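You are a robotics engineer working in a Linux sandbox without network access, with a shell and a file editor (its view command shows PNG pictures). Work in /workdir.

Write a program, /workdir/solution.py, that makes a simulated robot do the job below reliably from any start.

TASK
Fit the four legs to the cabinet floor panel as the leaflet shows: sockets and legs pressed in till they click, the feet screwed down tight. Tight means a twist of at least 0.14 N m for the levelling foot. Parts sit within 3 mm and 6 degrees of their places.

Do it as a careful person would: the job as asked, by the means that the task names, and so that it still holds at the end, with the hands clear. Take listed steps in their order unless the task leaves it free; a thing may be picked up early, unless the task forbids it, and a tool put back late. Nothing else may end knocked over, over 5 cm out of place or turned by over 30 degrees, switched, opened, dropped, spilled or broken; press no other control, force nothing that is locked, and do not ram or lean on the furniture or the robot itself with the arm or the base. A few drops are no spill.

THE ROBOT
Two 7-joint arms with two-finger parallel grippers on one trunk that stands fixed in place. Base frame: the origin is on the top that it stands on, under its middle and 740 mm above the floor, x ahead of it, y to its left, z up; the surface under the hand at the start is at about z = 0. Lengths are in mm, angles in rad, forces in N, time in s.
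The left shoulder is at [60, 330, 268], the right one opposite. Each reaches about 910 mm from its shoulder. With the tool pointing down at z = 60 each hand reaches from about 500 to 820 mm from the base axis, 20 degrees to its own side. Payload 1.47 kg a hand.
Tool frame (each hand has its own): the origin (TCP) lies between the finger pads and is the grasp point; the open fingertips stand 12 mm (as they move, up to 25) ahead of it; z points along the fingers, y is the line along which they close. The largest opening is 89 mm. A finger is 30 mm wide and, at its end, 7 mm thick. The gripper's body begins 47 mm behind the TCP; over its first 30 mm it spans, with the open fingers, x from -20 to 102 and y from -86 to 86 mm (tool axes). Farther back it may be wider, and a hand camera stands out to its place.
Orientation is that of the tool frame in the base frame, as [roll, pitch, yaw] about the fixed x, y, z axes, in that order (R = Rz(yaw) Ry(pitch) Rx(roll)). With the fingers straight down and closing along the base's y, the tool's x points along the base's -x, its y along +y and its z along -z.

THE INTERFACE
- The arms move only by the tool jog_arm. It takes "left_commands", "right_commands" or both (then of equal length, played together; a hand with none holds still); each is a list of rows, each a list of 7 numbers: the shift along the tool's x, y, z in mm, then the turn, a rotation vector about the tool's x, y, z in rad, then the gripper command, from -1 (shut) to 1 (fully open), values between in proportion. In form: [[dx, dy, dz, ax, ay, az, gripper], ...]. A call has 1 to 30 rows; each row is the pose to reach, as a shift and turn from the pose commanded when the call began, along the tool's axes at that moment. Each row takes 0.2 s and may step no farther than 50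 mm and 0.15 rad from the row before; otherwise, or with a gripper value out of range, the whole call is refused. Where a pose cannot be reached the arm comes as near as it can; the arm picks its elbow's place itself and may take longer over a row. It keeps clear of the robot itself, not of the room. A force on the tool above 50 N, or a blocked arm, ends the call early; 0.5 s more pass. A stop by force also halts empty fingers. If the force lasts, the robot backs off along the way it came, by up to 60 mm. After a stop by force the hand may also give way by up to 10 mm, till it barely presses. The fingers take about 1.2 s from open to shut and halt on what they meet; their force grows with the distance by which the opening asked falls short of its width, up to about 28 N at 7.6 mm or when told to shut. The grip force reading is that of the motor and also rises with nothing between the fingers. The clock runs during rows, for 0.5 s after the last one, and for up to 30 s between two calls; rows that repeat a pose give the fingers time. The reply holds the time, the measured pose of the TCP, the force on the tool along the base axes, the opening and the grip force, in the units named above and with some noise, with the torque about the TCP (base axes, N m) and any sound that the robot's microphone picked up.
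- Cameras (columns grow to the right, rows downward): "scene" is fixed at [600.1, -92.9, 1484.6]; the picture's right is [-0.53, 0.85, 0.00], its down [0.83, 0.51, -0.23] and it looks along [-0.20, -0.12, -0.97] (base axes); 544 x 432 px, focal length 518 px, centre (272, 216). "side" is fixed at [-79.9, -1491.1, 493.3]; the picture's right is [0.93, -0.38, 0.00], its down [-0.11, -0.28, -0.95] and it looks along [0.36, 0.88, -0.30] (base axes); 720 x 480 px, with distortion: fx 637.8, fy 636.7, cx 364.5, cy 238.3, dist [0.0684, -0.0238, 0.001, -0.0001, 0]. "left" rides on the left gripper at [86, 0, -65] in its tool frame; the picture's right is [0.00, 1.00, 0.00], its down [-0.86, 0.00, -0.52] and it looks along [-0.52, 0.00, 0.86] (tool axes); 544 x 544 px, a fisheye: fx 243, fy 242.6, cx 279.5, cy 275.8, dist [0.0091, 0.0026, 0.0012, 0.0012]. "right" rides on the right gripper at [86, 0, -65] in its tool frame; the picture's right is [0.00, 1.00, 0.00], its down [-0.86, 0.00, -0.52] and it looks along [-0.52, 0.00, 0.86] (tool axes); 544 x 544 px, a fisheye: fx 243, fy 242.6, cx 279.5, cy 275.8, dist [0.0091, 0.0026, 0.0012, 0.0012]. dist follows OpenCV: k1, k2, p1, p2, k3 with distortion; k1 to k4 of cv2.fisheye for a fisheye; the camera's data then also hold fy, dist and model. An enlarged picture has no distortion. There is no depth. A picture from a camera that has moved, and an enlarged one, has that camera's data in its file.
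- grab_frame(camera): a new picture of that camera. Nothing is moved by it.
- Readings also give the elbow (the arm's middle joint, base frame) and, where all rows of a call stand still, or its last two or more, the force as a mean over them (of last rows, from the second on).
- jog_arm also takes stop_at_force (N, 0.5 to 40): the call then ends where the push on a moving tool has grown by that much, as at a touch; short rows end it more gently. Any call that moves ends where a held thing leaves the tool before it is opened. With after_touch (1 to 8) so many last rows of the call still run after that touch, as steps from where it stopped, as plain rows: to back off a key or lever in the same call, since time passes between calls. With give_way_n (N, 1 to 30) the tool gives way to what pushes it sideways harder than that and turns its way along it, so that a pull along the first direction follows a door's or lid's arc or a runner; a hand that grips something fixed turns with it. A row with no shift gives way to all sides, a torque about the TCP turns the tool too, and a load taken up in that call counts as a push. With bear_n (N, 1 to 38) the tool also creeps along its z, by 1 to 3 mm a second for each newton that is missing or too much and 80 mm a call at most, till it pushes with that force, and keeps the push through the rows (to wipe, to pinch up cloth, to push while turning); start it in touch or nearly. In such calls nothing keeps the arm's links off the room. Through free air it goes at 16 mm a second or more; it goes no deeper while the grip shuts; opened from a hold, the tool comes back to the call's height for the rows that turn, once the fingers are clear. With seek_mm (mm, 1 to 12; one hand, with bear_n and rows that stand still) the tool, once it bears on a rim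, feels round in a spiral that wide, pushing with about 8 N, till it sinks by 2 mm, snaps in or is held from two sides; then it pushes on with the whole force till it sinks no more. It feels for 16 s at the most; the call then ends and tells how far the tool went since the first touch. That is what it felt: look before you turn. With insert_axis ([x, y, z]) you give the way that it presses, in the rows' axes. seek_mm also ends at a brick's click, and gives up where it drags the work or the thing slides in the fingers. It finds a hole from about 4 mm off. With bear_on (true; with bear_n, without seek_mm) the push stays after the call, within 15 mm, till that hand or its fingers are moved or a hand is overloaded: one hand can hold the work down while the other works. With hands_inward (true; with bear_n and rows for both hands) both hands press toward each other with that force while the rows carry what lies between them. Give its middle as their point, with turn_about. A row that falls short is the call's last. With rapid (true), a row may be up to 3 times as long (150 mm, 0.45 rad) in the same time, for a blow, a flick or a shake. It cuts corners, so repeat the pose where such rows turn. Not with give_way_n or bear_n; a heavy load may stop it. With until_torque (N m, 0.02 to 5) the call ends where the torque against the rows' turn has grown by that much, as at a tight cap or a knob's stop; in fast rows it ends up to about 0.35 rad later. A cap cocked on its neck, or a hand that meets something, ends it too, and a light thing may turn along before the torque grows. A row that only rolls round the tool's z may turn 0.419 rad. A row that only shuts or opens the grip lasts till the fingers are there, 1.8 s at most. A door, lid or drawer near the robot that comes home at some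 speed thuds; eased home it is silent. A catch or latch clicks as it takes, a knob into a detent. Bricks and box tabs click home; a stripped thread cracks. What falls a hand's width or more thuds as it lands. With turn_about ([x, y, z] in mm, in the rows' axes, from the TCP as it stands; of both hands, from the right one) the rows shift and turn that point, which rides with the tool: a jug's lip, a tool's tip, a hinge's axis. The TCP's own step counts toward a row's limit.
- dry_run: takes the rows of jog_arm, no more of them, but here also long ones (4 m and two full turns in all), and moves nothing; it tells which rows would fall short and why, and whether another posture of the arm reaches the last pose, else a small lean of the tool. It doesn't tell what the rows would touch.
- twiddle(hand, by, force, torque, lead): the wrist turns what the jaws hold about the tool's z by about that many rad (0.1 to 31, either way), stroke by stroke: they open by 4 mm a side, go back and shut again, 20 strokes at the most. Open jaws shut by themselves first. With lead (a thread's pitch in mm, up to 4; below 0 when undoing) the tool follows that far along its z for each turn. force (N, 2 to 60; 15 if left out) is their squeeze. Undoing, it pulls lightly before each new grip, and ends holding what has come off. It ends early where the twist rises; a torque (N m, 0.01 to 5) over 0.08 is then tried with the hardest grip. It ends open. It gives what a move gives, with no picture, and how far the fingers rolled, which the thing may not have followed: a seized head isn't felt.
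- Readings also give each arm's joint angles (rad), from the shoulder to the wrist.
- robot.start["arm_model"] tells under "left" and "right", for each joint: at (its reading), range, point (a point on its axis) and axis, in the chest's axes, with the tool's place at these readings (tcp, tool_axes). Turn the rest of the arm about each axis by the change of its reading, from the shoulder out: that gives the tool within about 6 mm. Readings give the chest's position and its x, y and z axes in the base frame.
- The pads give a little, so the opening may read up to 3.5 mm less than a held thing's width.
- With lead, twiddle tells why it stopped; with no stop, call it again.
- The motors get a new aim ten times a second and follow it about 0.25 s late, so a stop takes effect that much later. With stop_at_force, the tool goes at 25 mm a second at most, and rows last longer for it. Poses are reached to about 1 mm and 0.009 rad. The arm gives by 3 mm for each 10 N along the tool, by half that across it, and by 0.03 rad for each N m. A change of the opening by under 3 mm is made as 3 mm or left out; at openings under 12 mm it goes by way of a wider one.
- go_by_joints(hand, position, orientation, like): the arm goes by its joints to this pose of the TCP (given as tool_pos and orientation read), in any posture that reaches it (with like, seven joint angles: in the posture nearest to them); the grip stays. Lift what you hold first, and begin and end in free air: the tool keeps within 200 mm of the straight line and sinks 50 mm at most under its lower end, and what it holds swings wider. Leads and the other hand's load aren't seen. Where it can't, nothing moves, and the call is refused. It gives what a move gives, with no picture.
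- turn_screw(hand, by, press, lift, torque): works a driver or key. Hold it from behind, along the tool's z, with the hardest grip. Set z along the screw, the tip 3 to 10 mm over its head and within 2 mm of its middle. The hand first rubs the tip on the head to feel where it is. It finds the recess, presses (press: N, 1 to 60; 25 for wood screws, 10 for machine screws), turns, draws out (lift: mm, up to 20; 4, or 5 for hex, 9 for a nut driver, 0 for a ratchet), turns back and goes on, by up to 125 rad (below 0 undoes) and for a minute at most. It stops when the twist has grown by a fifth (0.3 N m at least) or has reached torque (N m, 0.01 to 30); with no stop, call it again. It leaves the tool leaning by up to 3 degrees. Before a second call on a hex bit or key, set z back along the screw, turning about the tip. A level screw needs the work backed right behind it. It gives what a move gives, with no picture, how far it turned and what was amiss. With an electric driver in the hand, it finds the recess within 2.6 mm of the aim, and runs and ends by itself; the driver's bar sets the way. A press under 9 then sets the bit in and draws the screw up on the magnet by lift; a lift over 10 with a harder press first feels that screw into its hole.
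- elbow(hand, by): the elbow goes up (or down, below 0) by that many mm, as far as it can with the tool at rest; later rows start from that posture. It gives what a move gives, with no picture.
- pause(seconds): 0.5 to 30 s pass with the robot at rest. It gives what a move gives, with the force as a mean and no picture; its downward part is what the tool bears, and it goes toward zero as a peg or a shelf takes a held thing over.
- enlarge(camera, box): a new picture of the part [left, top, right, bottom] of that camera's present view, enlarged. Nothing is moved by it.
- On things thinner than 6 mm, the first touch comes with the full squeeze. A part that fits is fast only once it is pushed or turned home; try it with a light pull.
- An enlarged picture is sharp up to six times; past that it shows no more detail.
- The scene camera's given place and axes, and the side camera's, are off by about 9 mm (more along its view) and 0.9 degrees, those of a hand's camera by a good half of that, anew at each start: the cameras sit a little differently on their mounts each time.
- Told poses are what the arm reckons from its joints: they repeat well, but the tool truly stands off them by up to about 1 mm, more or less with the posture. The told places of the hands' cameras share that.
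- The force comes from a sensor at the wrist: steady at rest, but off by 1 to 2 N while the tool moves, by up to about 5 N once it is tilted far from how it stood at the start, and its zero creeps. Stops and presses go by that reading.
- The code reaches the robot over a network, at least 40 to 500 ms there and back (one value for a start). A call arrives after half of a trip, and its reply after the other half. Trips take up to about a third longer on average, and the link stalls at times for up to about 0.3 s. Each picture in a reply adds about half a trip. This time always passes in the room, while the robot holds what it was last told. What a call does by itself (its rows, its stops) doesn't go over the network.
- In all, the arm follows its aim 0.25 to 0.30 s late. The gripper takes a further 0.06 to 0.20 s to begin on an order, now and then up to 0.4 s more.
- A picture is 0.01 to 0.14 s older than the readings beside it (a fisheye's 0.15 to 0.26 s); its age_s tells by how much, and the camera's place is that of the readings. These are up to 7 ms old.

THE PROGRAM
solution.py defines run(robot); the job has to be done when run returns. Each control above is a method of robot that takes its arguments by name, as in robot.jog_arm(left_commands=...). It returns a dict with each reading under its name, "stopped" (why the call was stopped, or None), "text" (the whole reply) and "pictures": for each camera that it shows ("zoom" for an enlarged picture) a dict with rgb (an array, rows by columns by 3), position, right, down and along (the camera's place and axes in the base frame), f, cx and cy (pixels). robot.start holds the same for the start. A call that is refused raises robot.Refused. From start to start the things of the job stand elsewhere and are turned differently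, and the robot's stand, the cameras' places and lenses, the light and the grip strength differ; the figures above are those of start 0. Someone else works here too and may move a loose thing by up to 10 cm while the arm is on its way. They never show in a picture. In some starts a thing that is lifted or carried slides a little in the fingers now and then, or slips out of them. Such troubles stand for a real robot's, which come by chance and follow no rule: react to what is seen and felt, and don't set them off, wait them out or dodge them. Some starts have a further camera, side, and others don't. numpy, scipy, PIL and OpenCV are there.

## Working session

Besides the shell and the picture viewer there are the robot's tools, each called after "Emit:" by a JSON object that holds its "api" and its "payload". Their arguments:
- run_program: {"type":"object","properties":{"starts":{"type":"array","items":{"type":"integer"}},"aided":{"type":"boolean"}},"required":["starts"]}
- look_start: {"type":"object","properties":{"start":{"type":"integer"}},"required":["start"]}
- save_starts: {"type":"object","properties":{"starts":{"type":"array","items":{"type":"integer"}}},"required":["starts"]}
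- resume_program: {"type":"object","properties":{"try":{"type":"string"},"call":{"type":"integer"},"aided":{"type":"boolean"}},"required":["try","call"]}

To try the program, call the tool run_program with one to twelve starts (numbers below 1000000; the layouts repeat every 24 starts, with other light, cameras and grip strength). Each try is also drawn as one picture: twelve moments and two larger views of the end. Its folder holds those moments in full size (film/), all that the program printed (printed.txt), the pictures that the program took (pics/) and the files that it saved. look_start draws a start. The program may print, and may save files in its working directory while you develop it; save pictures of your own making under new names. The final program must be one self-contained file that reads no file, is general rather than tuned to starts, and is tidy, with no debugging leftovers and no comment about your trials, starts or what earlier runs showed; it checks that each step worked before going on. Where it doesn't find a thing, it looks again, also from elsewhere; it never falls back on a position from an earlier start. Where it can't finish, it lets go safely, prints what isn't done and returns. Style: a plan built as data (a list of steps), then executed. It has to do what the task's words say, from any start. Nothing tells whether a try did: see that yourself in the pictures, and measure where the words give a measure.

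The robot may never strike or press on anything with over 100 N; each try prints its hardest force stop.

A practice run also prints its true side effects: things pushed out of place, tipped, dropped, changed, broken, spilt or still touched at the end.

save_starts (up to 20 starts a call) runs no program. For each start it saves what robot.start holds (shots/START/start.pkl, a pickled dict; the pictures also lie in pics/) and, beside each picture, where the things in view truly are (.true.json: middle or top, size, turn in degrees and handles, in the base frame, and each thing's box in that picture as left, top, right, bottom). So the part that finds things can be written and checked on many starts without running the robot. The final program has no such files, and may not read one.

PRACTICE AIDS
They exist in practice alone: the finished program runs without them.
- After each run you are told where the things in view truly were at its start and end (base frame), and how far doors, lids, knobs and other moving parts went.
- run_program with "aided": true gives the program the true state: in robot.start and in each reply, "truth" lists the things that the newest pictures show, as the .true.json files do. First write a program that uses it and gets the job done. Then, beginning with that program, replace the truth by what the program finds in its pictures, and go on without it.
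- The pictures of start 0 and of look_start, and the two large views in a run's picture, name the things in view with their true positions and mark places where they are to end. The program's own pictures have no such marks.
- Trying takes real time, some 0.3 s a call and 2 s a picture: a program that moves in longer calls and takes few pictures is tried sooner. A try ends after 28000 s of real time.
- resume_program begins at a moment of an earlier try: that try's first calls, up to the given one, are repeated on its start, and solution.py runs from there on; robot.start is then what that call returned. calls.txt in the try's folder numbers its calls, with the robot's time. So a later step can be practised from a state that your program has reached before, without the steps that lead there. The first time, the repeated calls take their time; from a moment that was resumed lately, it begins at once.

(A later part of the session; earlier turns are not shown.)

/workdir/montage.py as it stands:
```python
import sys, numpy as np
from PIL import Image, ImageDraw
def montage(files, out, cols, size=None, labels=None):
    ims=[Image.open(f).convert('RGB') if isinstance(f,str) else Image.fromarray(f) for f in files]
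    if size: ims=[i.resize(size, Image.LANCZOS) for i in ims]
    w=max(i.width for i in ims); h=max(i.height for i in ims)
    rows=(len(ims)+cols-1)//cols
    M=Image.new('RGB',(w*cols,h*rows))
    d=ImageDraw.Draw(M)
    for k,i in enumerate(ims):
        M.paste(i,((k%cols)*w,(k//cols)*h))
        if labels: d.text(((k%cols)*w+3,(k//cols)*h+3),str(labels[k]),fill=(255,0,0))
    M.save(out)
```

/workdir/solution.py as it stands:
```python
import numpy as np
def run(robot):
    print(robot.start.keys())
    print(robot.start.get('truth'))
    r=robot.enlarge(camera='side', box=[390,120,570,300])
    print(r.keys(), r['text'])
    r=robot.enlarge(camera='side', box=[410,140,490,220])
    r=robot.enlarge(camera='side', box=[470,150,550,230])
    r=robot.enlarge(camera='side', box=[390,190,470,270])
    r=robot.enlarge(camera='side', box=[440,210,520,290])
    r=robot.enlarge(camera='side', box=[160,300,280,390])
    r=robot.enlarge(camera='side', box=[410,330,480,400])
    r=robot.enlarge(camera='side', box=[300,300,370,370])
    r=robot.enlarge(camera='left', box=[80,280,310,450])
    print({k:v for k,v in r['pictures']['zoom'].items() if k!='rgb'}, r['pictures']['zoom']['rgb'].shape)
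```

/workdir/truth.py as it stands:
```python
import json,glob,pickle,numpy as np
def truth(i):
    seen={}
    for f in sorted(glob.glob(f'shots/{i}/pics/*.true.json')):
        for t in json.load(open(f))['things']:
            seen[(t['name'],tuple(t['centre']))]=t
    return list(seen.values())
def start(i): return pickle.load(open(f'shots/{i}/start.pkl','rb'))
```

```bash
cd /workdir; python3 - <<'E'
from truth import *
import collections
for i in range(40):
    T=truth(i); s=start(i)
    c=collections.Counter(t['name'] for t in T)
    p=[t for t in T if 'panel' in t['name']][0]
    l=[t for t in T if 'leaflet' in t['name']]
    sz={t['name']:t['size'] for t in T}
    print(i,list(c.values()),p['centre'],p['size'],p['yaw'],'leaf',(l[0]['centre'],l[0]['yaw']) if l else None,sz['corner socket'],sz['threaded leg'],sz['levelling foot'], 'side' in s['pictures'], set((t['name'][:3],t['tilt']) for t in T if t['tilt']), set(c)-{'corner socket','threaded leg','levelling foot','leaflet','cabinet floor panel'})
for i in range(40):
    s=start(i)
    print(i,s['left_tool_pos'],s['left_orientation'],s['right_tool_pos'],s['right_orientation'],s['arm_model']['left']['point'][0],s['arm_model']['right']['point'][0],s['chest position'],s['pictures']['scene']['position'],s['pictures']['scene']['f'])
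E
python3 -m pip list 2>/dev/null; python3 --version; which gcc g++ cc
```

```text
0 [1, 4, 4, 4, 1] [300.0, -231.0, 9.0] [450.0, 264.0, 18.0] -88.0 leaf ([692.0, -237.0, 133.0], -86.0) [58.0, 58.0, 44.0] [33.0, 33.0, 105.0] [57.0, 57.0, 40.0] True {('thr', 90)} set()
1 [1, 4, 4, 4, 1, 1] [316.0, 300.0, 9.0] [450.0, 264.0, 18.0] -93.0 leaf ([618.0, 207.0, 133.0], -87.0) [58.0, 58.0, 44.0] [33.0, 33.0, 105.0] [57.0, 57.0, 40.0] True {('thr', 90)} {'tape measure'}
2 [1, 4, 4, 4, 1] [290.0, 300.0, 9.0] [450.0, 264.0, 18.0] -90.0 leaf ([644.0, 351.0, 133.0], -96.0) [58.0, 58.0, 44.0] [33.0, 33.0, 105.0] [57.0, 57.0, 40.0] True {('thr', 90)} set()
3 [1, 4, 4, 4] [386.0, -263.0, 9.0] [450.0, 264.0, 18.0] -93.0 leaf None [58.0, 58.0, 44.0] [33.0, 33.0, 105.0] [57.0, 57.0, 40.0] True {('thr', 90)} set()
4 [1, 4, 4, 4, 1] [353.0, 154.0, 9.0] [450.0, 264.0, 18.0] -92.0 leaf ([672.0, 158.0, 133.0], -93.0) [58.0, 58.0, 44.0] [33.0, 33.0, 105.0] [57.0, 57.0, 40.0] True {('thr', 90)} set()
5 [1, 4, 4, 4, 1] [366.0, 92.0, 9.0] [450.0, 264.0, 18.0] -88.0 leaf ([627.0, -8.0, 133.0], -88.0) [58.0, 58.0, 44.0] [33.0, 33.0, 105.0] [57.0, 57.0, 40.0] True {('thr', 90)} set()
6 [1, 4, 4, 4, 1, 1] [283.0, 304.0, 9.0] [450.0, 264.0, 18.0] -90.0 leaf ([620.0, 271.0, 133.0], -89.0) [58.0, 58.0, 44.0] [33.0, 33.0, 105.0] [57.0, 57.0, 40.0] True {('thr', 90)} {'tape measure'}
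7 [1, 4, 4, 4, 1] [343.0, 268.0, 9.0] [450.0, 264.0, 18.0] -91.0 leaf ([643.0, 351.0, 133.0], -91.0) [58.0, 58.0, 44.0] [33.0, 33.0, 105.0] [57.0, 57.0, 40.0] True {('thr', 90)} set()
8 [1, 4, 4, 4, 1] [340.0, 250.0, 9.0] [450.0, 264.0, 18.0] -90.0 leaf ([641.0, 146.0, 133.0], -89.0) [58.0, 58.0, 44.0] [33.0, 33.0, 105.0] [57.0, 57.0, 40.0] True {('thr', 90)} set()
9 [1, 4, 4, 4, 1] [340.0, -250.0, 9.0] [450.0, 264.0, 18.0] -90.0 leaf ([685.0, -208.0, 133.0], -85.0) [58.0, 58.0, 44.0] [33.0, 33.0, 105.0] [57.0, 57.0, 40.0] True {('thr', 90)} set()
10 [1, 4, 4, 4, 1] [340.0, 250.0, 9.0] [450.0, 264.0, 18.0] -90.0 leaf ([696.0, 274.0, 133.0], -88.0) [58.0, 58.0, 44.0] [33.0, 33.0, 105.0] [57.0, 57.0, 40.0] True {('thr', 90)} set()
11 [1, 4, 4, 4, 1] [366.0, 71.0, 9.0] [450.0, 264.0, 18.0] -89.0 leaf ([667.0, 5.0, 133.0], -99.0) [58.0, 58.0, 44.0] [33.0, 33.0, 105.0] [57.0, 57.0, 40.0] True {('thr', 90)} set()
12 [1, 4, 4, 4, 1] [389.0, -229.0, 9.0] [450.0, 264.0, 18.0] -41.0 leaf ([620.0, 46.0, 133.0], -41.0) [58.0, 58.0, 44.0] [33.0, 33.0, 105.0] [57.0, 57.0, 40.0] True {('thr', 90)} set()
13 [1, 4, 4, 4, 1] [411.0, 396.0, 9.0] [450.0, 264.0, 18.0] -35.0 leaf ([671.0, 28.0, 133.0], -142.0) [58.0, 58.0, 44.0] [33.0, 33.0, 105.0] [57.0, 57.0, 40.0] True {('thr', 90)} set()
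14 [1, 4, 4, 4, 1] [339.0, 56.0, 9.0] [450.0, 264.0, 18.0] -92.0 leaf ([621.0, 31.0, 133.0], -87.0) [58.0, 58.0, 44.0] [33.0, 33.0, 105.0] [57.0, 57.0, 40.0] True {('thr', 90)} set()
15 [1, 4, 4, 4, 1] [371.0, -337.0, 9.0] [450.0, 264.0, 18.0] 38.0 leaf ([539.0, 20.0, 133.0], -48.0) [58.0, 58.0, 44.0] [33.0, 33.0, 105.0] [57.0, 57.0, 40.0] True {('thr', 90)} set()
16 [1, 4, 4, 4, 1, 1] [366.0, -249.0, 9.0] [450.0, 264.0, 18.0] -90.0 leaf ([624.0, -163.0, 133.0], -89.0) [58.0, 58.0, 44.0] [33.0, 33.0, 105.0] [57.0, 57.0, 40.0] True {('thr', 90)} {'carpenter pencil'}
17 [1, 4, 4, 4, 1] [356.0, 95.0, 9.0] [450.0, 264.0, 18.0] -90.0 leaf ([642.0, 199.0, 133.0], -101.0) [58.0, 58.0, 44.0] [33.0, 33.0, 105.0] [57.0, 57.0, 40.0] True {('thr', 90)} set()
18 [1, 4, 4, 4, 1] [340.0, 50.0, 9.0] [450.0, 264.0, 18.0] -90.0 leaf ([688.0, 21.0, 133.0], -82.0) [58.0, 58.0, 44.0] [33.0, 33.0, 105.0] [57.0, 57.0, 40.0] True {('thr', 90)} set()
19 [1, 4, 4, 4, 1, 1] [359.0, 108.0, 9.0] [450.0, 264.0, 18.0] -89.0 leaf ([655.0, 173.0, 133.0], -94.0) [58.0, 58.0, 44.0] [33.0, 33.0, 105.0] [57.0, 57.0, 40.0] True {('thr', 90)} {'carpenter pencil'}
20 [1, 4, 4, 4, 1] [409.0, 314.0, 9.0] [450.0, 264.0, 18.0] 134.0 leaf ([693.0, 36.0, 133.0], -128.0) [58.0, 58.0, 44.0] [33.0, 33.0, 105.0] [57.0, 57.0, 40.0] True {('thr', 90)} set()
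21 [1, 4, 4, 4] [361.0, -255.0, 9.0] [450.0, 264.0, 18.0] -91.0 leaf None [58.0, 58.0, 44.0] [33.0, 33.0, 105.0] [57.0, 57.0, 40.0] True {('thr', 90)} set()
22 [1, 4, 4, 4, 1, 1] [439.0, 123.0, 9.0] [450.0, 264.0, 18.0] 88.0 leaf ([414.0, -334.0, 133.0], 177.0) [58.0, 58.0, 44.0] [33.0, 33.0, 105.0] [57.0, 57.0, 40.0] True {('thr', 90)} {'carpenter pencil'}
23 [1, 4, 4, 4, 1] [304.0, -263.0, 9.0] [450.0, 264.0, 18.0] -82.0 leaf ([674.0, -166.0, 133.0], -93.0) [58.0, 58.0, 44.0] [33.0, 33.0, 105.0] [57.0, 57.0, 40.0] True {('thr', 90)} set()
24 [1, 4, 4, 4, 1] [300.0, -231.0, 9.0] [450.0, 264.0, 18.0] -88.0 leaf ([692.0, -237.0, 133.0], -86.0) [58.0, 58.0, 44.0] [33.0, 33.0, 105.0] [57.0, 57.0, 40.0] True {('thr', 90)} set()
25 [1, 4, 4, 4, 1, 1] [316.0, 300.0, 9.0] [450.0, 264.0, 18.0] -93.0 leaf ([618.0, 207.0, 133.0], -87.0) [58.0, 58.0, 44.0] [33.0, 33.0, 105.0] [57.0, 57.0, 40.0] True {('thr', 90)} {'tape measure'}
26 [1, 4, 4, 4, 1] [290.0, 300.0, 9.0] [450.0, 264.0, 18.0] -90.0 leaf ([644.0, 351.0, 133.0], -96.0) [58.0, 58.0, 44.0] [33.0, 33.0, 105.0] [57.0, 57.0, 40.0] True {('thr', 90)} set()
27 [1, 4, 4, 4, 1] [386.0, -263.0, 9.0] [450.0, 264.0, 18.0] -93.0 leaf ([657.0, -340.0, 133.0], -93.0) [58.0, 58.0, 44.0] [33.0, 33.0, 105.0] [57.0, 57.0, 40.0] True {('thr', 90)} set()
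28 [1, 4, 4, 4, 1] [353.0, 154.0, 9.0] [450.0, 264.0, 18.0] -92.0 leaf ([672.0, 158.0, 133.0], -93.0) [58.0, 58.0, 44.0] [33.0, 33.0, 105.0] [57.0, 57.0, 40.0] True {('thr', 90)} set()
29 [1, 4, 4, 4, 1] [366.0, 92.0, 9.0] [450.0, 264.0, 18.0] -88.0 leaf ([627.0, -8.0, 133.0], -88.0) [58.0, 58.0, 44.0] [33.0, 33.0, 105.0] [57.0, 57.0, 40.0] True {('thr', 90)} set()
30 [1, 4, 4, 4, 1, 1] [283.0, 304.0, 9.0] [450.0, 264.0, 18.0] -90.0 leaf ([620.0, 271.0, 133.0], -89.0) [58.0, 58.0, 44.0] [33.0, 33.0, 105.0] [57.0, 57.0, 40.0] True {('thr', 90)} {'tape measure'}
31 [1, 4, 4, 4, 1] [343.0, 269.0, 9.0] [450.0, 264.0, 18.0] -91.0 leaf ([643.0, 351.0, 133.0], -91.0) [58.0, 58.0, 44.0] [33.0, 33.0, 105.0] [57.0, 57.0, 40.0] True {('thr', 90)} set()
32 [1, 4, 4, 4, 1] [340.0, 250.0, 9.0] [450.0, 264.0, 18.0] -90.0 leaf ([641.0, 145.0, 133.0], -89.0) [58.0, 58.0, 44.0] [33.0, 33.0, 105.0] [57.0, 57.0, 40.0] True {('thr', 90)} set()
33 [1, 4, 4, 4, 1] [340.0, -250.0, 9.0] [450.0, 264.0, 18.0] -90.0 leaf ([685.0, -208.0, 133.0], -85.0) [58.0, 58.0, 44.0] [33.0, 33.0, 105.0] [57.0, 57.0, 40.0] True {('thr', 90)} set()
34 [1, 4, 4, 4, 1] [340.0, 250.0, 9.0] [450.0, 264.0, 18.0] -90.0 leaf ([696.0, 274.0, 133.0], -88.0) [58.0, 58.0, 44.0] [33.0, 33.0, 105.0] [57.0, 57.0, 40.0] True {('thr', 90)} set()
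35 [1, 4, 4, 4, 1] [366.0, 71.0, 9.0] [450.0, 264.0, 18.0] -89.0 leaf ([667.0, 5.0, 133.0], -99.0) [58.0, 58.0, 44.0] [33.0, 33.0, 105.0] [57.0, 57.0, 40.0] True {('thr', 90)} set()
36 [1, 4, 4, 4, 1] [389.0, -229.0, 9.0] [450.0, 264.0, 18.0] -41.0 leaf ([620.0, 46.0, 133.0], -41.0) [58.0, 58.0, 44.0] [33.0, 33.0, 105.0] [57.0, 57.0, 40.0] True {('thr', 90)} set()
37 [1, 4, 4, 4, 1] [411.0, 396.0, 9.0] [450.0, 264.0, 18.0] -35.0 leaf ([671.0, 28.0, 133.0], -142.0) [58.0, 58.0, 44.0] [33.0, 33.0, 105.0] [57.0, 57.0, 40.0] True {('thr', 90)} set()
38 [1, 4, 4, 4, 1] [339.0, 56.0, 9.0] [450.0, 264.0, 18.0] -92.0 leaf ([621.0, 31.0, 133.0], -87.0) [58.0, 58.0, 44.0] [33.0, 33.0, 105.0] [57.0, 57.0, 40.0] True {('thr', 90)} set()
39 [1, 4, 4, 4, 1] [371.0, -337.0, 9.0] [450.0, 264.0, 18.0] 38.0 leaf ([539.0, 20.0, 133.0], -48.0) [58.0, 58.0, 44.0] [33.0, 33.0, 105.0] [57.0, 57.0, 40.0] True {('thr', 90)} set()
0 [388.1, -51.3, 329.5] [3.142, 0.0, -3.141] [195.4, -707.1, 297.7] [3.142, 0.0, 3.141] [60.0, 330.0, 0.0] [60.0, -330.0, 0.0] [-0.0, -0.3, 268.0] [ 600.1  -92.9 1484.6] 518.0
1 [67.3, 730.2, 349.2] [-3.141, -0.002, -3.141] [462.7, 13.3, 331.4] [3.141, 0.0, -3.142] [60.0, 330.0, 0.0] [60.0, -330.0, 0.0] [0.1, -0.2, 267.9] [ 552.   397.4 1182.9] 424.3
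2 [186.0, 710.4, 319.9] [3.14, 0.002, -3.141] [387.9, 52.3, 306.0] [-3.141, 0.0, -3.141] [60.0, 330.0, 0.0] [60.0, -330.0, 0.0] [0.0, 0.0, 268.0] [ -66.9  393.8 1234.6] 407.1
3 [390.1, -37.2, 335.5] [-3.141, 0.0, 3.141] [68.1, -730.2, 302.4] [-3.141, 0.0, -3.141] [60.0, 330.0, 0.0] [60.0, -330.0, 0.0] [0.2, 0.1, 267.9] [ 172.2 -130.2 1525.8] 593.5
4 [412.4, 490.3, 294.5] [3.141, 0.002, -3.142] [462.1, 26.6, 295.2] [3.141, 0.0, 3.142] [60.0, 330.0, 0.0] [60.0, -330.0, 0.0] [-0.2, -0.1, 268.0] [  36.8  -53.9 1148.8] 477.8
5 [440.4, 314.6, 265.1] [3.141, 0.002, -3.14] [379.0, -97.2, 322.5] [-3.14, 0.002, -3.138] [60.0, 330.0, 0.0] [60.0, -330.0, 0.0] [0.1, -0.0, 268.0] [ 299.8  318.9 1154.1] 354.9
6 [67.7, 730.3, 289.7] [3.142, 0.0, 3.141] [457.4, 71.9, 253.4] [3.142, 0.0, -3.141] [60.0, 330.0, 0.0] [60.0, -330.0, 0.0] [-0.1, 0.2, 267.9] [-106.3  387.1 1483.2] 513.3
7 [68.3, 730.5, 296.9] [-3.141, 0.0, 3.141] [457.4, 70.8, 242.5] [-3.141, 0.0, 3.141] [60.0, 330.0, 0.0] [60.0, -330.0, 0.0] [-0.0, 0.1, 268.0] [  73.9  280.2 1113.4] 470.9
8 [67.3, 730.6, 333.4] [-3.14, -0.002, -3.14] [463.3, 3.2, 333.2] [-3.141, 0.002, -3.138] [60.0, 330.0, 0.0] [60.0, -330.0, 0.0] [-0.0, 0.1, 268.3] [ -42.3  214.1 1225.4] 443.3
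9 [387.1, -57.6, 295.4] [-3.141, 0.0, -3.141] [185.6, -709.8, 324.9] [3.14, 0.0, 3.14] [60.0, 330.0, 0.0] [60.0, -330.0, 0.0] [-0.1, 0.0, 268.0] [  77.8 -192.7 1148. ] 432.5
10 [378.0, 470.7, 335.0] [3.136, 0.0, 3.14] [462.2, 21.8, 301.0] [-3.141, 0.0, -3.142] [60.0, 330.0, 0.0] [60.0, -330.0, 0.0] [0.1, 0.0, 267.9] [-227.8  153.8 1497.1] 593.5
11 [446.1, 293.3, 277.4] [3.141, 0.0, 3.141] [445.5, -126.9, 241.3] [3.141, 0.0, 3.14] [60.0, 330.0, 0.0] [60.0, -330.0, 0.0] [-0.1, 0.0, 267.9] [-150.3    3.9 1114.9] 427.8
12 [462.6, -17.0, 342.7] [-3.141, 0.0, 3.142] [363.2, -527.7, 311.0] [3.141, 0.0, 3.141] [60.0, 330.0, 0.0] [60.0, -330.0, 0.0] [0.1, -0.3, 267.9] [ 258.3 -138.6 1142.8] 408.3
13 [423.0, 481.6, 274.0] [-3.14, 0.0, 3.142] [462.3, 25.9, 346.4] [3.142, 0.002, 3.141] [60.0, 330.0, 0.0] [60.0, -330.0, 0.0] [0.2, 0.1, 268.0] [ 469.5  662.4 1129.6] 393.9
14 [415.1, 336.2, 287.7] [3.14, 0.002, -3.14] [380.9, -90.7, 327.8] [3.141, 0.0, -3.141] [60.0, 330.0, 0.0] [60.0, -330.0, 0.0] [0.0, 0.0, 268.0] [ -50.3  -14.9 1109.5] 462.2
15 [383.4, -77.3, 341.5] [3.14, -0.002, 3.14] [432.3, -473.1, 246.9] [-3.141, 0.0, 3.142] [60.0, 330.0, 0.0] [60.0, -330.0, 0.0] [-0.0, -0.1, 268.1] [ 200.4  -47.2 1152.6] 348.5
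16 [462.0, -33.6, 218.6] [-3.141, 0.0, -3.14] [69.1, -730.4, 348.7] [3.141, 0.0, -3.138] [60.0, 330.0, 0.0] [60.0, -330.0, 0.0] [-0.1, -0.1, 268.0] [ 176.3   54.3 1514.8] 593.5
17 [209.9, 701.4, 341.6] [-3.141, 0.0, -3.141] [527.3, -16.2, 304.5] [3.141, 0.002, 3.142] [60.0, 330.0, 0.0] [60.0, -330.0, 0.0] [-0.0, -0.1, 268.1] [  74.3  282.7 1201.7] 436.6
18 [427.2, 179.5, 299.2] [-3.142, 0.001, -3.14] [428.2, -177.4, 261.1] [-3.138, 0.004, -3.141] [60.0, 330.0, 0.0] [60.0, -330.0, 0.0] [0.1, 0.0, 268.2] [ -37.4 -136.6 1168.5] 512.6
19 [499.1, 402.4, 261.1] [-3.141, 0.0, 3.142] [457.2, -74.8, 271.1] [-3.141, 0.002, -3.14] [60.0, 330.0, 0.0] [60.0, -330.0, 0.0] [0.0, 0.0, 267.8] [  32.   -43.8 1163.2] 373.4
20 [370.8, 429.8, 307.6] [-3.142, 0.0, 3.141] [388.6, 46.1, 298.2] [3.141, 0.0, 3.141] [60.0, 330.0, 0.0] [60.0, -330.0, 0.0] [-0.2, 0.0, 268.1] [ 574.6  376.7 1111.5] 391.4
21 [386.5, -58.9, 313.3] [-3.142, -0.002, -3.14] [68.3, -730.5, 348.7] [-3.141, -0.002, -3.14] [60.0, 330.0, 0.0] [60.0, -330.0, 0.0] [-0.3, 0.0, 268.0] [ 140.1 -394.9 1214.8] 397.6
22 [420.9, 192.2, 278.6] [3.14, 0.0, 3.14] [665.5, -330.0, 216.0] [-3.138, 0.0, -3.135] [60.0, 330.0, 0.0] [60.0, -330.0, 0.0] [-0.0, -0.1, 268.1] [ 447.3  214.3 1149.4] 461.5
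23 [387.8, -53.2, 288.4] [3.141, 0.0, 3.141] [186.8, -709.7, 315.2] [-3.14, -0.002, -3.138] [60.0, 330.0, 0.0] [60.0, -330.0, 0.0] [0.0, 0.1, 267.9] [ 199.9 -163.9 1213.3] 524.3
24 [460.8, -43.9, 219.0] [-3.141, 0.0, 3.142] [395.2, -468.9, 310.4] [3.141, 0.0, 3.142] [60.0, 330.0, 0.0] [60.0, -330.0, 0.0] [0.1, 0.0, 268.1] [ 288.2 -576.  1118.5] 371.5
25 [68.3, 730.4, 279.4] [3.142, 0.0, 3.14] [456.1, 80.6, 251.1] [3.14, 0.002, -3.14] [60.0, 330.0, 0.0] [60.0, -330.0, 0.0] [-0.1, 0.2, 268.0] [ 391.1  363.4 1224.7] 468.5
26 [390.0, 506.3, 328.7] [3.142, 0.0, -3.139] [462.0, 19.3, 336.2] [3.141, 0.0, 3.141] [60.0, 330.0, 0.0] [60.0, -330.0, 0.0] [0.2, 0.0, 268.1] [ -76.5  187.  1229.2] 400.8
27 [386.9, -62.5, 282.5] [3.141, 0.0, 3.141] [68.9, -730.4, 282.2] [3.142, 0.0, -3.138] [60.0, 330.0, 0.0] [60.0, -330.0, 0.0] [-0.0, -0.1, 268.0] [ 106.4 -159.6 1157.2] 476.6
28 [408.1, 427.1, 278.2] [3.14, 0.002, -3.14] [385.0, 72.2, 332.6] [-3.142, 0.0, -3.141] [60.0, 330.0, 0.0] [60.0, -330.0, 0.0] [0.1, 0.1, 267.9] [ 528.6  513.4 1465.7] 576.8
29 [455.0, 235.6, 260.9] [3.141, 0.0, -3.142] [370.7, -126.5, 302.3] [-3.142, 0.0, -3.14] [60.0, 330.0, 0.0] [60.0, -330.0, 0.0] [0.1, -0.1, 268.0] [ 506.1  261.  1143.1] 367.1
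30 [67.9, 730.5, 250.8] [-3.141, 0.002, -3.14] [456.4, 74.2, 261.9] [3.141, 0.0, -3.14] [60.0, 330.0, 0.0] [60.0, -330.0, 0.0] [-0.1, -0.0, 267.9] [-112.3  357.6 1484. ] 523.2
31 [68.2, 730.4, 339.2] [3.142, 0.0, 3.141] [388.2, 50.7, 290.2] [3.141, 0.0, -3.14] [60.0, 330.0, 0.0] [60.0, -330.0, 0.0] [0.0, 0.0, 267.9] [  12.6  264.3 1092.1] 500.0
32 [68.1, 730.2, 303.9] [-3.141, 0.0, -3.141] [456.8, 76.7, 241.0] [-3.142, 0.0, -3.142] [60.0, 330.0, 0.0] [60.0, -330.0, 0.0] [-0.1, -0.0, 268.0] [  67.   290.9 1242.8] 377.6
33 [389.5, -38.9, 281.5] [3.142, 0.0, -3.14] [379.4, -516.6, 304.0] [-3.141, 0.0, -3.141] [60.0, 330.0, 0.0] [60.0, -330.0, 0.0] [0.1, -0.0, 267.9] [  99.7 -290.7 1152.8] 425.7
34 [68.0, 730.3, 311.4] [3.142, 0.0, 3.142] [389.8, 40.0, 285.1] [-3.14, 0.002, 3.14] [60.0, 330.0, 0.0] [60.0, -330.0, 0.0] [0.1, 0.0, 268.1] [  92.5  300.5 1224.3] 398.1
35 [410.3, 213.9, 248.8] [3.141, 0.0, -3.14] [378.2, -100.4, 322.8] [-3.14, 0.0, -3.14] [60.0, 330.0, 0.0] [60.0, -330.0, 0.0] [-0.1, 0.1, 268.0] [ 312.8 -211.6 1146.2] 315.7
36 [521.8, -3.2, 255.4] [3.141, 0.0, -3.141] [384.3, -408.1, 346.9] [-3.141, 0.0, -3.142] [60.0, 330.0, 0.0] [60.0, -330.0, 0.0] [-0.0, 0.1, 268.0] [ 374.   -55.3 1126.4] 489.7
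37 [380.3, 459.9, 349.6] [-3.142, 0.0, 3.142] [462.2, 18.9, 272.9] [-3.141, 0.0, -3.142] [60.0, 330.0, 0.0] [60.0, -330.0, 0.0] [0.0, 0.1, 268.1] [ 365.   560.6 1162.3] 483.5
38 [382.5, 258.8, 287.3] [-3.14, 0.0, 3.142] [378.8, -99.7, 297.2] [3.141, 0.001, -3.14] [60.0, 330.0, 0.0] [60.0, -330.0, 0.0] [0.0, 0.1, 268.1] [  33.7  253.8 1115.6] 533.5
39 [453.9, -87.4, 296.2] [3.14, 0.0, 3.14] [359.4, -380.5, 339.8] [3.142, 0.0, 3.141] [60.0, 330.0, 0.0] [60.0, -330.0, 0.0] [-0.0, 0.0, 268.1] [ 219.3   57.5 1137. ] 351.6
Python 3.13.15which: no gcc in (/usr/local/sbin:/usr/local/bin:/usr/sbin:/usr/bin:/sbin:/bin)
which: no g++ in (/usr/local/sbin:/usr/local/bin:/usr/sbin:/usr/bin:/sbin:/bin)
which: no cc in (/usr/local/sbin:/usr/local/bin:/usr/sbin:/usr/bin:/sbin:/bin)
```

```bash
cd /workdir; cat > maps.py <<'E'
from truth import *
import cv2
from montage import montage
def drawmap(i,S=0.3):
    W=int(1900*S);H=int(1150*S)
    im=np.full((H,W,3),230,np.uint8)
    P=lambda x,y:(int((950-y)*S),int((900-x)*S))
    for sy in(330,-330):
        cv2.circle(im,P(60,sy),int(63*S),(120,120,120),-1)
        cv2.circle(im,P(60,sy),int(200*S),(180,180,180),1)
        cv2.circle(im,P(60,sy),int(600*S),(180,180,180),1)
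    cv2.circle(im,P(0,0),int(40*S),(0,0,120),-1)
    for t in truth(i):
        x,y,z=t['centre'];a=np.radians(t['yaw']);u=np.array([np.cos(a),np.sin(a)]);v=np.array([-u[1],u[0]])
        n=t['name']
        if n=='corner socket': cv2.circle(im,P(x,y),int(29*S),(0,0,0),-1)
        elif n=='levelling foot': cv2.circle(im,P(x,y),int(29*S),(0,120,200),-1)
        elif n=='threaded leg':
            cv2.line(im,P(*(np.array([x,y])-u*40)),P(*(np.array([x,y])+u*40)),(200,0,0),int(33*S))
            cv2.circle(im,P(*(np.array([x,y])+u*45)),3,(255,255,0),-1)
        else:
            s=t['size'];c=np.array([x,y])
            pts=np.array([P(*(c+u*s[0]/2*a_+v*s[1]/2*b_)) for a_,b_ in((1,1),(1,-1),(-1,-1),(-1,1))])
            cv2.polylines(im,[pts],True,(0,150,0) if 'leaf' in n else (0,0,0),1)
    cv2.rectangle(im,(0,0),(W-1,H-1),(0,0,0))
    return im
if __name__=='__main__':
    idx=[24+i if i in(3,) else i for i in range(24)]
    montage([drawmap(i) for i in idx],'maps.png',4,labels=idx)
    for i in range(24):
        out=[]
        for t in truth(i):
            if t['name'] in('corner socket','levelling foot','threaded leg'):
                x,y,_=t['centre']
                out.append(f"{t['name'].split()[1][0]}{min(np.hypot(x-60,y-330),np.hypot(x-60,y+330)):.0f}")
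        print(i,sorted(out))
E
python3 maps.py; cat shots/0/pics/000_side.true.json | head -c 600
```

```text
0 ['f290', 'f442', 'f494', 'f578', 'l146', 'l250', 'l258', 'l563', 's264', 's446', 's497', 's598']
1 ['f223', 'f353', 'f499', 'f557', 'l302', 'l330', 'l402', 'l490', 's200', 's260', 's306', 's493']
2 ['f278', 'f312', 'f467', 'f480', 'l333', 'l366', 'l435', 'l535', 's144', 's212', 's428', 's446']
3 ['f356', 'f363', 'f455', 'f521', 'l313', 'l334', 'l378', 'l541', 's166', 's181', 's301', 's433']
4 ['f267', 'f270', 'f283', 'f371', 'l155', 'l194', 'l457', 'l528', 's120', 's268', 's363', 's499']
5 ['f313', 'f472', 'f476', 'f496', 'l249', 'l340', 'l351', 'l356', 's137', 's211', 's212', 's229']
6 ['f235', 'f336', 'f361', 'f395', 'l276', 'l369', 'l401', 'l463', 's189', 's210', 's457', 's483']
7 ['f253', 'f374', 'f401', 'f507', 'l455', 'l472', 'l578', 'l629', 's136', 's168', 's321', 's329']
8 ['f147', 'f147', 'f198', 'f611', 'l311', 'l392', 'l412', 'l517', 's220', 's298', 's336', 's427']
9 ['f234', 'f277', 'f277', 'f449', 'l411', 'l460', 'l476', 'l499', 's184', 's243', 's351', 's503']
10 ['f205', 'f318', 'f336', 'f552', 'l382', 'l437', 'l503', 'l542', 's180', 's221', 's326', 's497']
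11 ['f147', 'f250', 'f258', 'f518', 'l241', 'l289', 'l315', 'l442', 's130', 's175', 's313', 's461']
12 ['f182', 'f330', 'f691', 'f716', 'l268', 'l346', 'l350', 'l612', 's239', 's268', 's542', 's736']
13 ['f286', 'f319', 'f623', 'f748', 'l307', 'l347', 'l587', 'l694', 's144', 's259', 's629', 's787']
14 ['f188', 'f191', 'f252', 'f342', 'l168', 'l316', 'l332', 'l557', 's151', 's153', 's422', 's428']
15 ['f243', 'f343', 'f671', 'f846', 'l187', 'l374', 'l479', 'l727', 's133', 's263', 's577', 's592']
16 ['f323', 'f435', 'f463', 'f525', 'l329', 'l335', 'l397', 'l564', 's264', 's280', 's348', 's350']
17 ['f293', 'f340', 'f346', 'f386', 'l267', 'l404', 'l444', 'l585', 's141', 's235', 's266', 's283']
18 ['f134', 'f255', 'f350', 'f469', 'l177', 'l472', 'l490', 'l507', 's243', 's305', 's320', 's514']
19 ['f147', 'f318', 'f430', 'f485', 'l190', 'l292', 'l365', 'l481', 's118', 's168', 's283', 's288']
20 ['f389', 'f436', 'f505', 'f703', 'l281', 'l304', 'l629', 'l761', 's238', 's285', 's531', 's583']
21 ['f273', 'f421', 'f452', 'f615', 'l132', 'l411', 'l488', 'l528', 's281', 's285', 's289', 's380']
22 ['f280', 'f322', 'f670', 'f690', 'l123', 'l189', 'l597', 'l858', 's185', 's364', 's606', 's865']
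23 ['f234', 'f354', 'f444', 'f539', 'l483', 'l491', 'l519', 'l571', 's294', 's377', 's399', 's560']
{"time_s": 0.0, "things": [{"name": "cabinet floor panel", "centre": [300.0, -231.0, 9.0], "size": [450.0, 264.0, 18.0], "yaw": -88.0, "tilt": 0, "foot_top_z": [0.0, 18.0], "box": [224, 235, 412, 330]}, {"name": "corner socket", "centre": [192.0, 101.0, 22.0], "size": [58.0, 58.0, 44.0], "yaw": -10.0, "tilt": 0, "foot_top_z": [0.0, 44.0], "box": [222, 223, 240, 243]}, {"name": "threaded leg", "centre": [531.0, -22.0, 16.0], "size": [33.0, 33.0, 105.0], "yaw": 112.0, "tilt": 90, "foot_top_z": [0.0, 33.0], "box": [352, 224, 388, 243]}, {"name": "levelling foot", "centre": [598.0, 118.0, 20.0], "
```

View /workdir/maps.png

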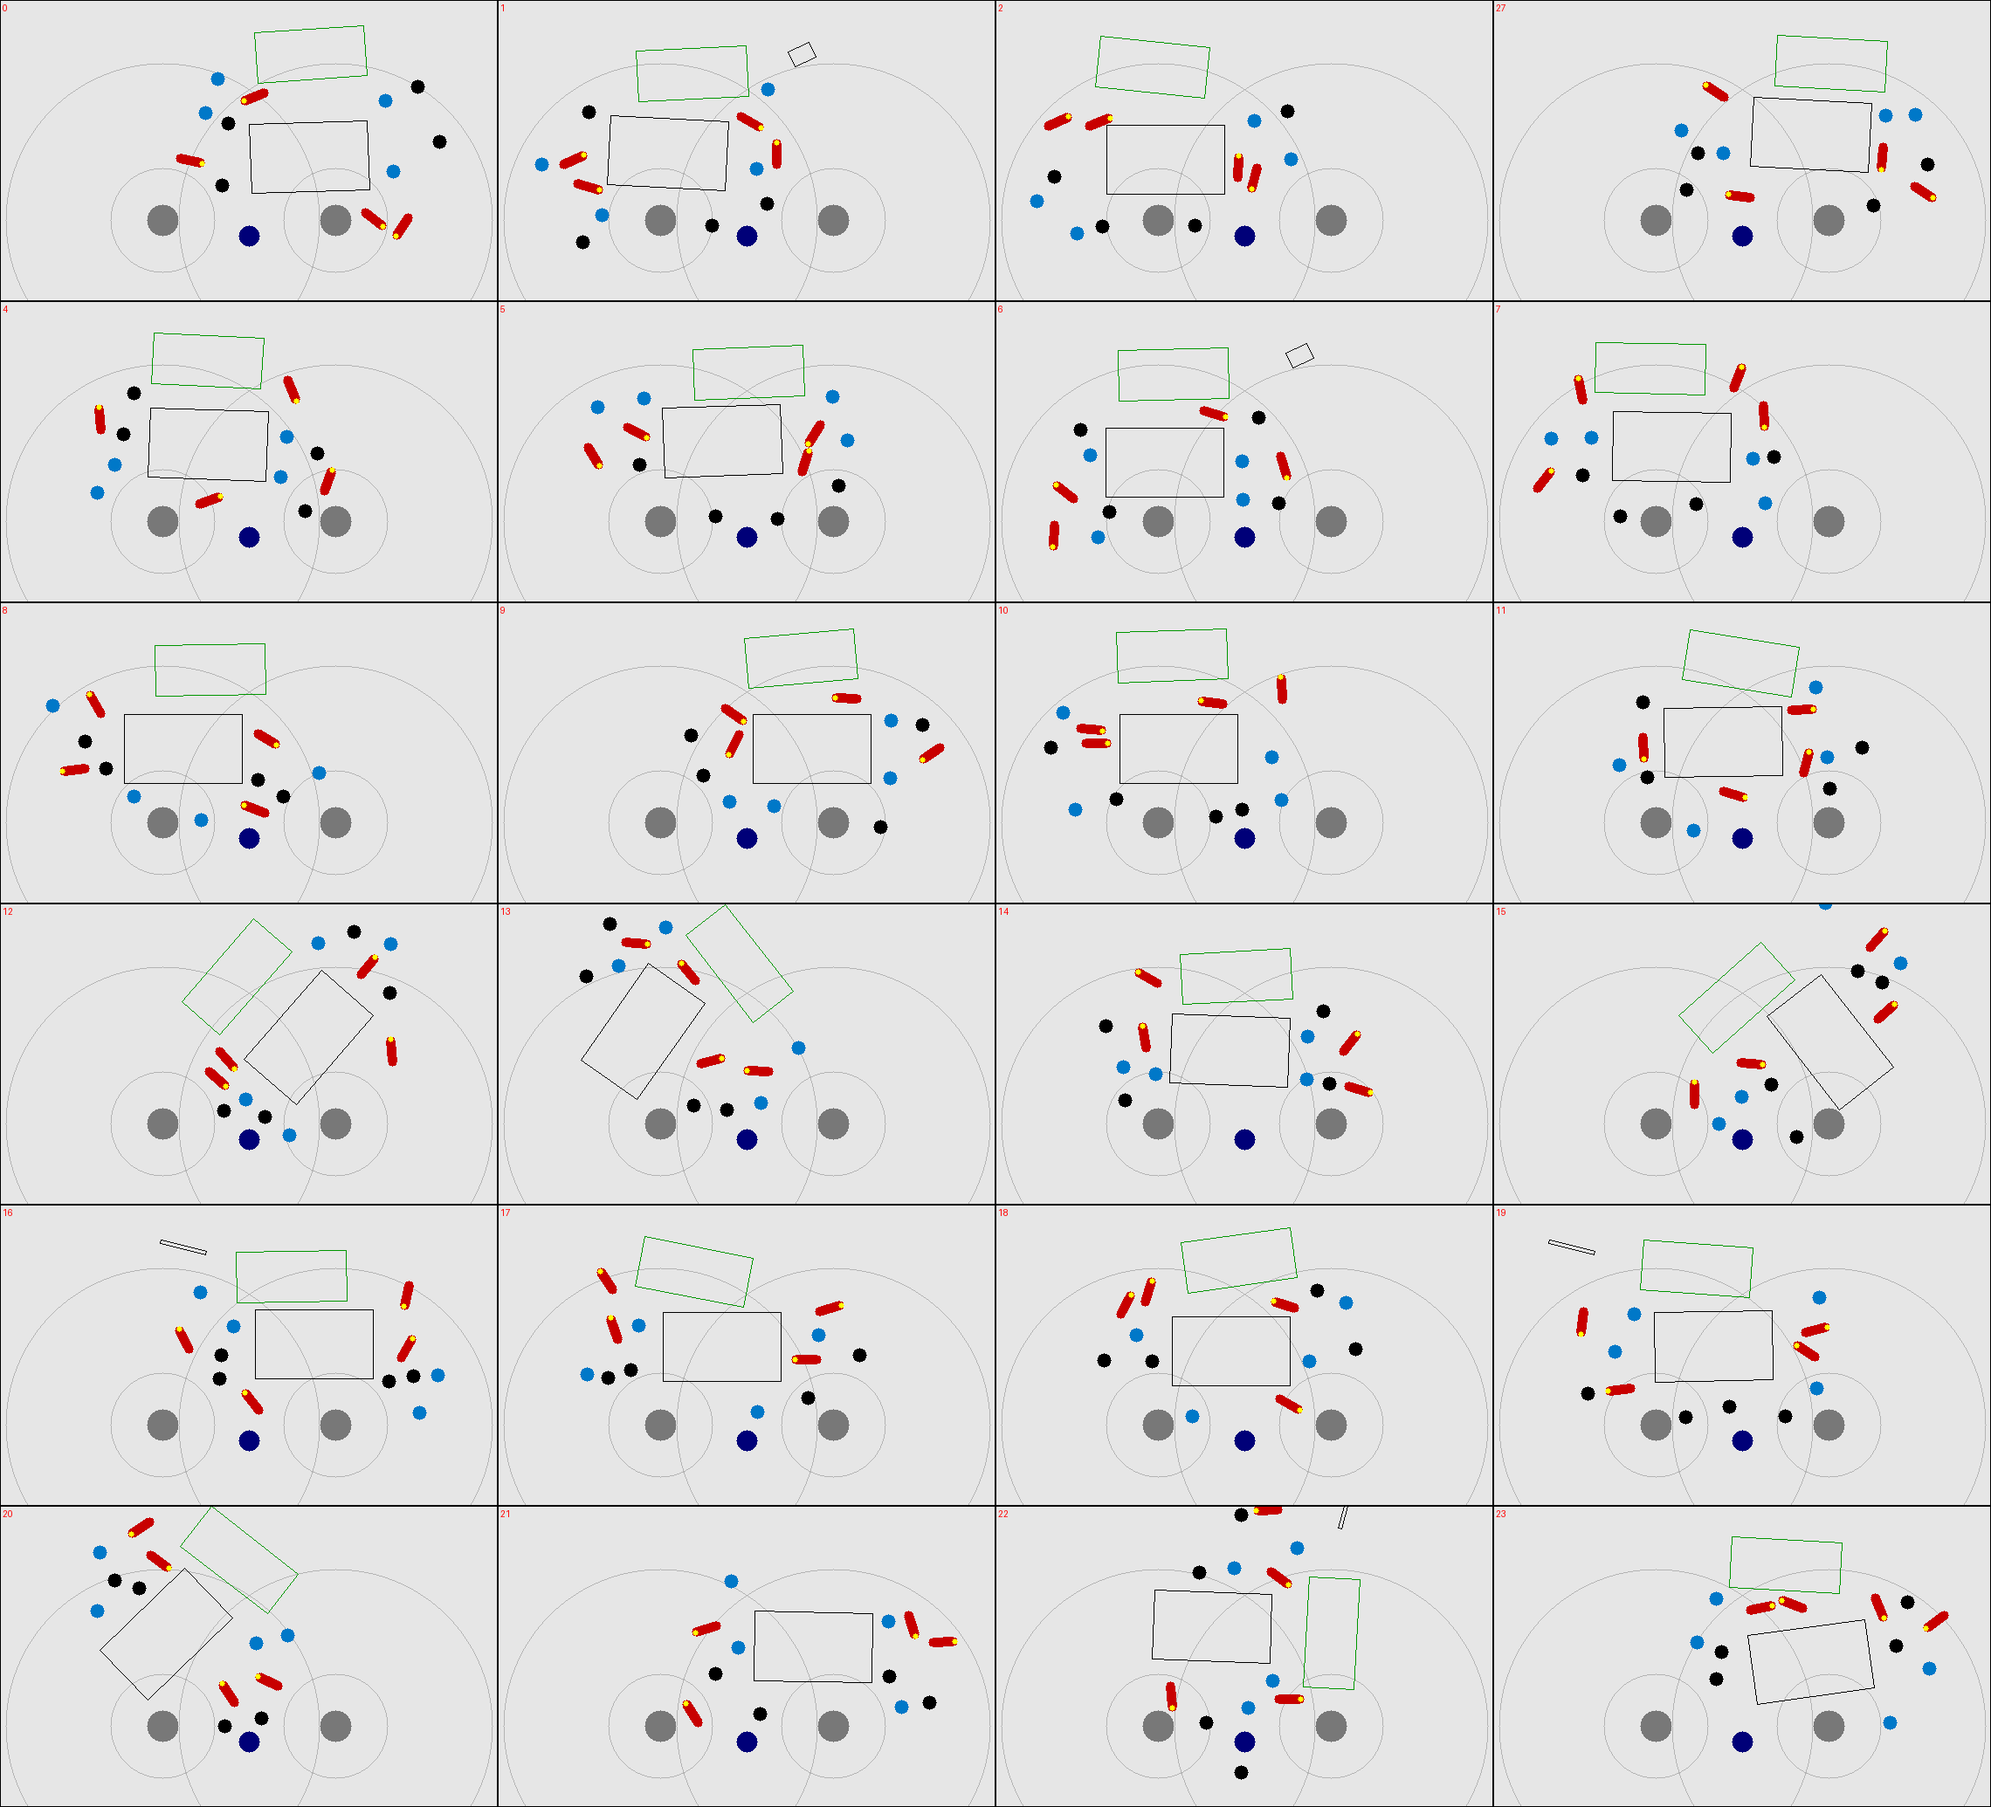

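```bash
cd /workdir; cat > util.py <<'E'
import numpy as np, time
from scipy.spatial.transform import Rotation as Rot
def rpy2R(r): return Rot.from_euler('xyz',r).as_matrix()
def R2rpy(R): return Rot.from_matrix(R).as_euler('xyz')
def down(yaw=0,tilt=0,head=0):
    R=Rot.from_euler('z',yaw).as_matrix()@np.diag([-1.,1,-1])
    ax=np.array([np.sin(head),-np.cos(head),0])
    return Rot.from_rotvec(ax*tilt).as_matrix()@R
class B:
    def __init__(s,robot):
        s.r=robot; s.last=robot.start; s.g={'left':1,'right':1}
    def pose(s,h): return np.array(s.last[h+'_tool_pos']),rpy2R(s.last[h+'_orientation'])
    def call(s,name,show=True,**k):
        t=time.time()
        try: r=getattr(s.r,name)(**k)
        except s.r.Refused as e:
            print(name,'REFUSED',e); return None
        if 'left_tool_pos' in r: s.last=r
        if show:
            h='left' if ('left_commands' in k or k.get('hand')=='left') else 'right'
            other='right' if h=='left' else 'left'
            print('>>',name,{a:b for a,b in k.items() if 'commands' not in a},'real %.1f'%(time.time()-t),list(r.get('pictures',{})))
            print('  ',' | '.join(l for l in r['text'].split('\n') if not l.startswith((other+'_','chest'))))
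        return r
    def rows(s,h,p,R=None,g=None,n=None,step=40,hold=0):
        p0,R0=s.pose(h)
        if R is None: R=R0
        if g is not None: s.g[h]=g
        d=R0.T@(np.array(p,float)-p0); w=Rot.from_matrix(R0.T@R).as_rotvec()
        n=n or int(max(1,np.ceil(np.linalg.norm(d)/step),np.ceil(np.linalg.norm(w)/0.13)))
        rows=[[*(d*k/n),*(w*k/n),s.g[h]] for k in range(1,n+1)]
        rows+=[rows[-1]]*hold
        return [[float(x) for x in r] for r in rows]
    def jog(s,h,p,R=None,g=None,n=None,step=40,hold=0,show=True,**k):
        return s.call('jog_arm',show=show,**{h+'_commands':s.rows(h,p,R,g,n,step,hold)},**k)
    def goj(s,h,p,R,like=None,show=True):
        k={} if like is None else {'like':[float(x) for x in like]}
        return s.call('go_by_joints',show=show,hand=h,position=[float(x) for x in p],orientation=[float(x) for x in R2rpy(R)],**k)
E
cat util.py > solution.py; cat >> solution.py <<'E'
def run(robot):
    b=B(robot)
    r=b.jog('left',[388,-51,300]); print(r.keys())
    r=b.goj('left',[400,80,150],down(0))
    r=b.call('grab_frame',camera='left'); print(r.keys())
    b.call('enlarge',camera='left',box=[200,150,360,310])
    r=b.goj('left',[429,80,90],down(0))
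    b.call('grab_frame',camera='left')
    b.call('dry_run',left_commands=b.rows('left',[200,330,30],down(0),n=3))
    b.call('dry_run',left_commands=b.rows('left',[900,330,30],down(0),n=3))
    b.jog('left',[429,80,42])
    b.call('grab_frame',camera='left')
    b.call('enlarge',camera='side',box=[260,150,380,250])
    b.jog('left',[429,80,42],g=-1)
    b.call('grab_frame',camera='left')
    b.call('enlarge',camera='side',box=[260,150,380,250])
    b.jog('left',[429,80,200])
    b.call('grab_frame',camera='left')
    b.goj('right',[429,-120,200],down(np.pi/2,np.radians(60),np.pi/2))
    b.call('grab_frame',camera='right')
    b.call('enlarge',camera='right',box=[200,130,380,310])
    b.call('enlarge',camera='side',box=[200,50,450,250])
E
```

```text
(no output)
```

Emit:
{"api": "run_program", "payload": {"starts": [0], "aided": true}}

```text
start 0: the program ran to its end; ended at 15 s after 20 calls; force stops 0; side effects: lg socket2 is still touched; picture: runs/004_start0/film.png
truly, at the start (base frame, mm): cabinet floor panel middle [300.0, -231.0, 9.0], turned -88.0 degrees; corner socket middle [192.0, 101.0, 22.0], turned -10.0 degrees; threaded leg middle [531.0, -22.0, 16.0], turned 112.0 degrees; levelling foot middle [598.0, 118.0, 20.0], turned -113.0 degrees; corner socket middle [357.0, -729.0, 22.0], turned -16.0 degrees; threaded leg middle [63.0, -476.0, 16.0], turned -128.0 degrees; levelling foot middle [246.0, -553.0, 20.0], turned 96.0 degrees; corner socket middle [429.0, 80.0, 22.0], turned -22.0 degrees; threaded leg middle [286.0, 223.0, 16.0], turned -102.0 degrees; levelling foot middle [470.0, 164.0, 20.0], turned -5.0 degrees; corner socket middle [568.0, -645.0, 22.0], turned 138.0 degrees; threaded leg middle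 [36.0, -587.0, 16.0], turned 146.0 degrees; levelling foot middle [516.0, -521.0, 20.0], turned -93.0 degrees; leaflet middle [692.0, -237.0, 133.0], turned -86.0 degrees
truly, at the end (base frame, mm): cabinet floor panel middle [300.0, -231.0, 9.0], turned -88.0 degrees; corner socket middle [192.0, 101.0, 22.0], turned -10.0 degrees; threaded leg middle [531.0, -22.0, 16.0], turned 112.0 degrees; levelling foot middle [598.0, 118.0, 20.0], turned -113.0 degrees; corner socket middle [357.0, -729.0, 22.0], turned -16.0 degrees; threaded leg middle [63.0, -476.0, 16.0], turned -128.0 degrees; levelling foot middle [246.0, -553.0, 20.0], turned 96.0 degrees; corner socket middle [429.0, 80.0, 180.0], turned -22.0 degrees; threaded leg middle [286.0, 223.0, 16.0], turned -102.0 degrees; levelling foot middle [470.0, 164.0, 20.0], turned -5.0 degrees; corner socket middle [568.0, -645.0, 22.0], turned 138.0 degrees; threaded leg middle [36.0, -587.0, 16.0], turned 146.0 degrees; levelling foot middle [516.0, -521.0, 20.0], turned -93.0 degrees; leaflet middle [692.0, -237.0, 133.0], turned -86.0 degrees; carpenter pencil middle [737.0, 249.0, 4.0], turned -104.0 degrees
r posture reaches the last pose from here)
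>> jog_arm {} real 0.5 []
   t: 6.2 | left_tool_pos: [429.1, 79.4, 42.5] | left_orientation: [3.142, 0.002, -3.141] | left_force: [-0.2, -0.2, -0.3] | left_moment: [0.03, -0.04, 0.0] | left_gripper_width: 89.0 | left_grasp_force: 0.1 | left_joint angles: [0.73, 0.251, -0.129, 2.335, 0.058, 0.557, -2.587] | left_elbow: [155.9, 252.9, 539.0] | left joints allow a turn about the tool's z of: [0.524, -6.283]
>> grab_frame {'camera': 'left'} real 0.8 ['left']
   taken
>> enlarge {'camera': 'side', 'box': [260, 150, 380, 250]} real 0.8 ['zoom']
   4.82 times; it has an f, cx and cy of its own
>> jog_arm {} real 1.9 []
   t: 9.5 | left_tool_pos: [429.3, 80.5, 41.3] | left_orientation: [-3.14, 0.003, -3.141] | left_force: [0.2, -0.7, 2.1] | left_moment: [-0.07, 0.01, 0.0] | left_gripper_width: 42.2 | left_grasp_force: 27.3 | left_joint angles: [0.726, 0.251, -0.127, 2.339, 0.061, 0.55, -2.592] | left_elbow: [157.0, 253.0, 539.1] | left joints allow a turn about the tool's z of: [0.524, -6.283]
>> grab_frame {'camera': 'left'} real 0.7 ['left']
   taken
>> enlarge {'camera': 'side', 'box': [260, 150, 380, 250]} real 0.6 ['zoom']
   4.82 times; it has an f, cx and cy of its own
>> jog_arm {} real 1.4 []
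   t: 11.4 | left_tool_pos: [429.4, 80.2, 200.0] | left_orientation: [3.141, 0.002, -3.141] | left_force: [0.2, 0.0, -0.2] | left_moment: [0.01, 0.03, 0.0] | left_gripper_width: 42.2 | left_grasp_force: 27.1 | left_joint angles: [0.714, -0.049, -0.115, 2.18, -0.009, 1.007, -2.539] | left_elbow: [92.0, 310.1, 563.0] | left joints allow a turn about the tool's z of: [0.524, -5.585]
>> grab_frame {'camera': 'left'} real 0.8 ['left']
   taken
>> go_by_joints {'hand': 'right', 'position': [429.0, -120.0, 200.0], 'orientation': [3.1415926535897927, 1.0471975511965974, -1.570796326794897]} real 1.7 []
   t: 14.0 | right_tool_pos: [428.7, -119.8, 200.6] | right_orientation: [3.135, 1.044, -1.578] | right_force: [0.3, -0.5, -0.6] | right_moment: [0.13, 0.02, 0.04] | right_gripper_width: 89.0 | right_grasp_force: 0.0 | right_joint angles: [-0.197, -0.108, 0.262, 2.491, 1.251, 1.175, 0.841] | right_elbow: [80.9, -320.1, 565.0]
>> grab_frame {'camera': 'right'} real 0.8 ['right']
   taken
>> enlarge {'camera': 'right', 'box': [200, 130, 380, 310]} real 0.7 ['zoom']
   2.52 times; it has an f, cx and cy of its own
>> enlarge {'camera': 'side', 'box': [200, 50, 450, 250]} real 0.6 ['zoom']
   2.42 times; it has an f, cx and cy of its own
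```

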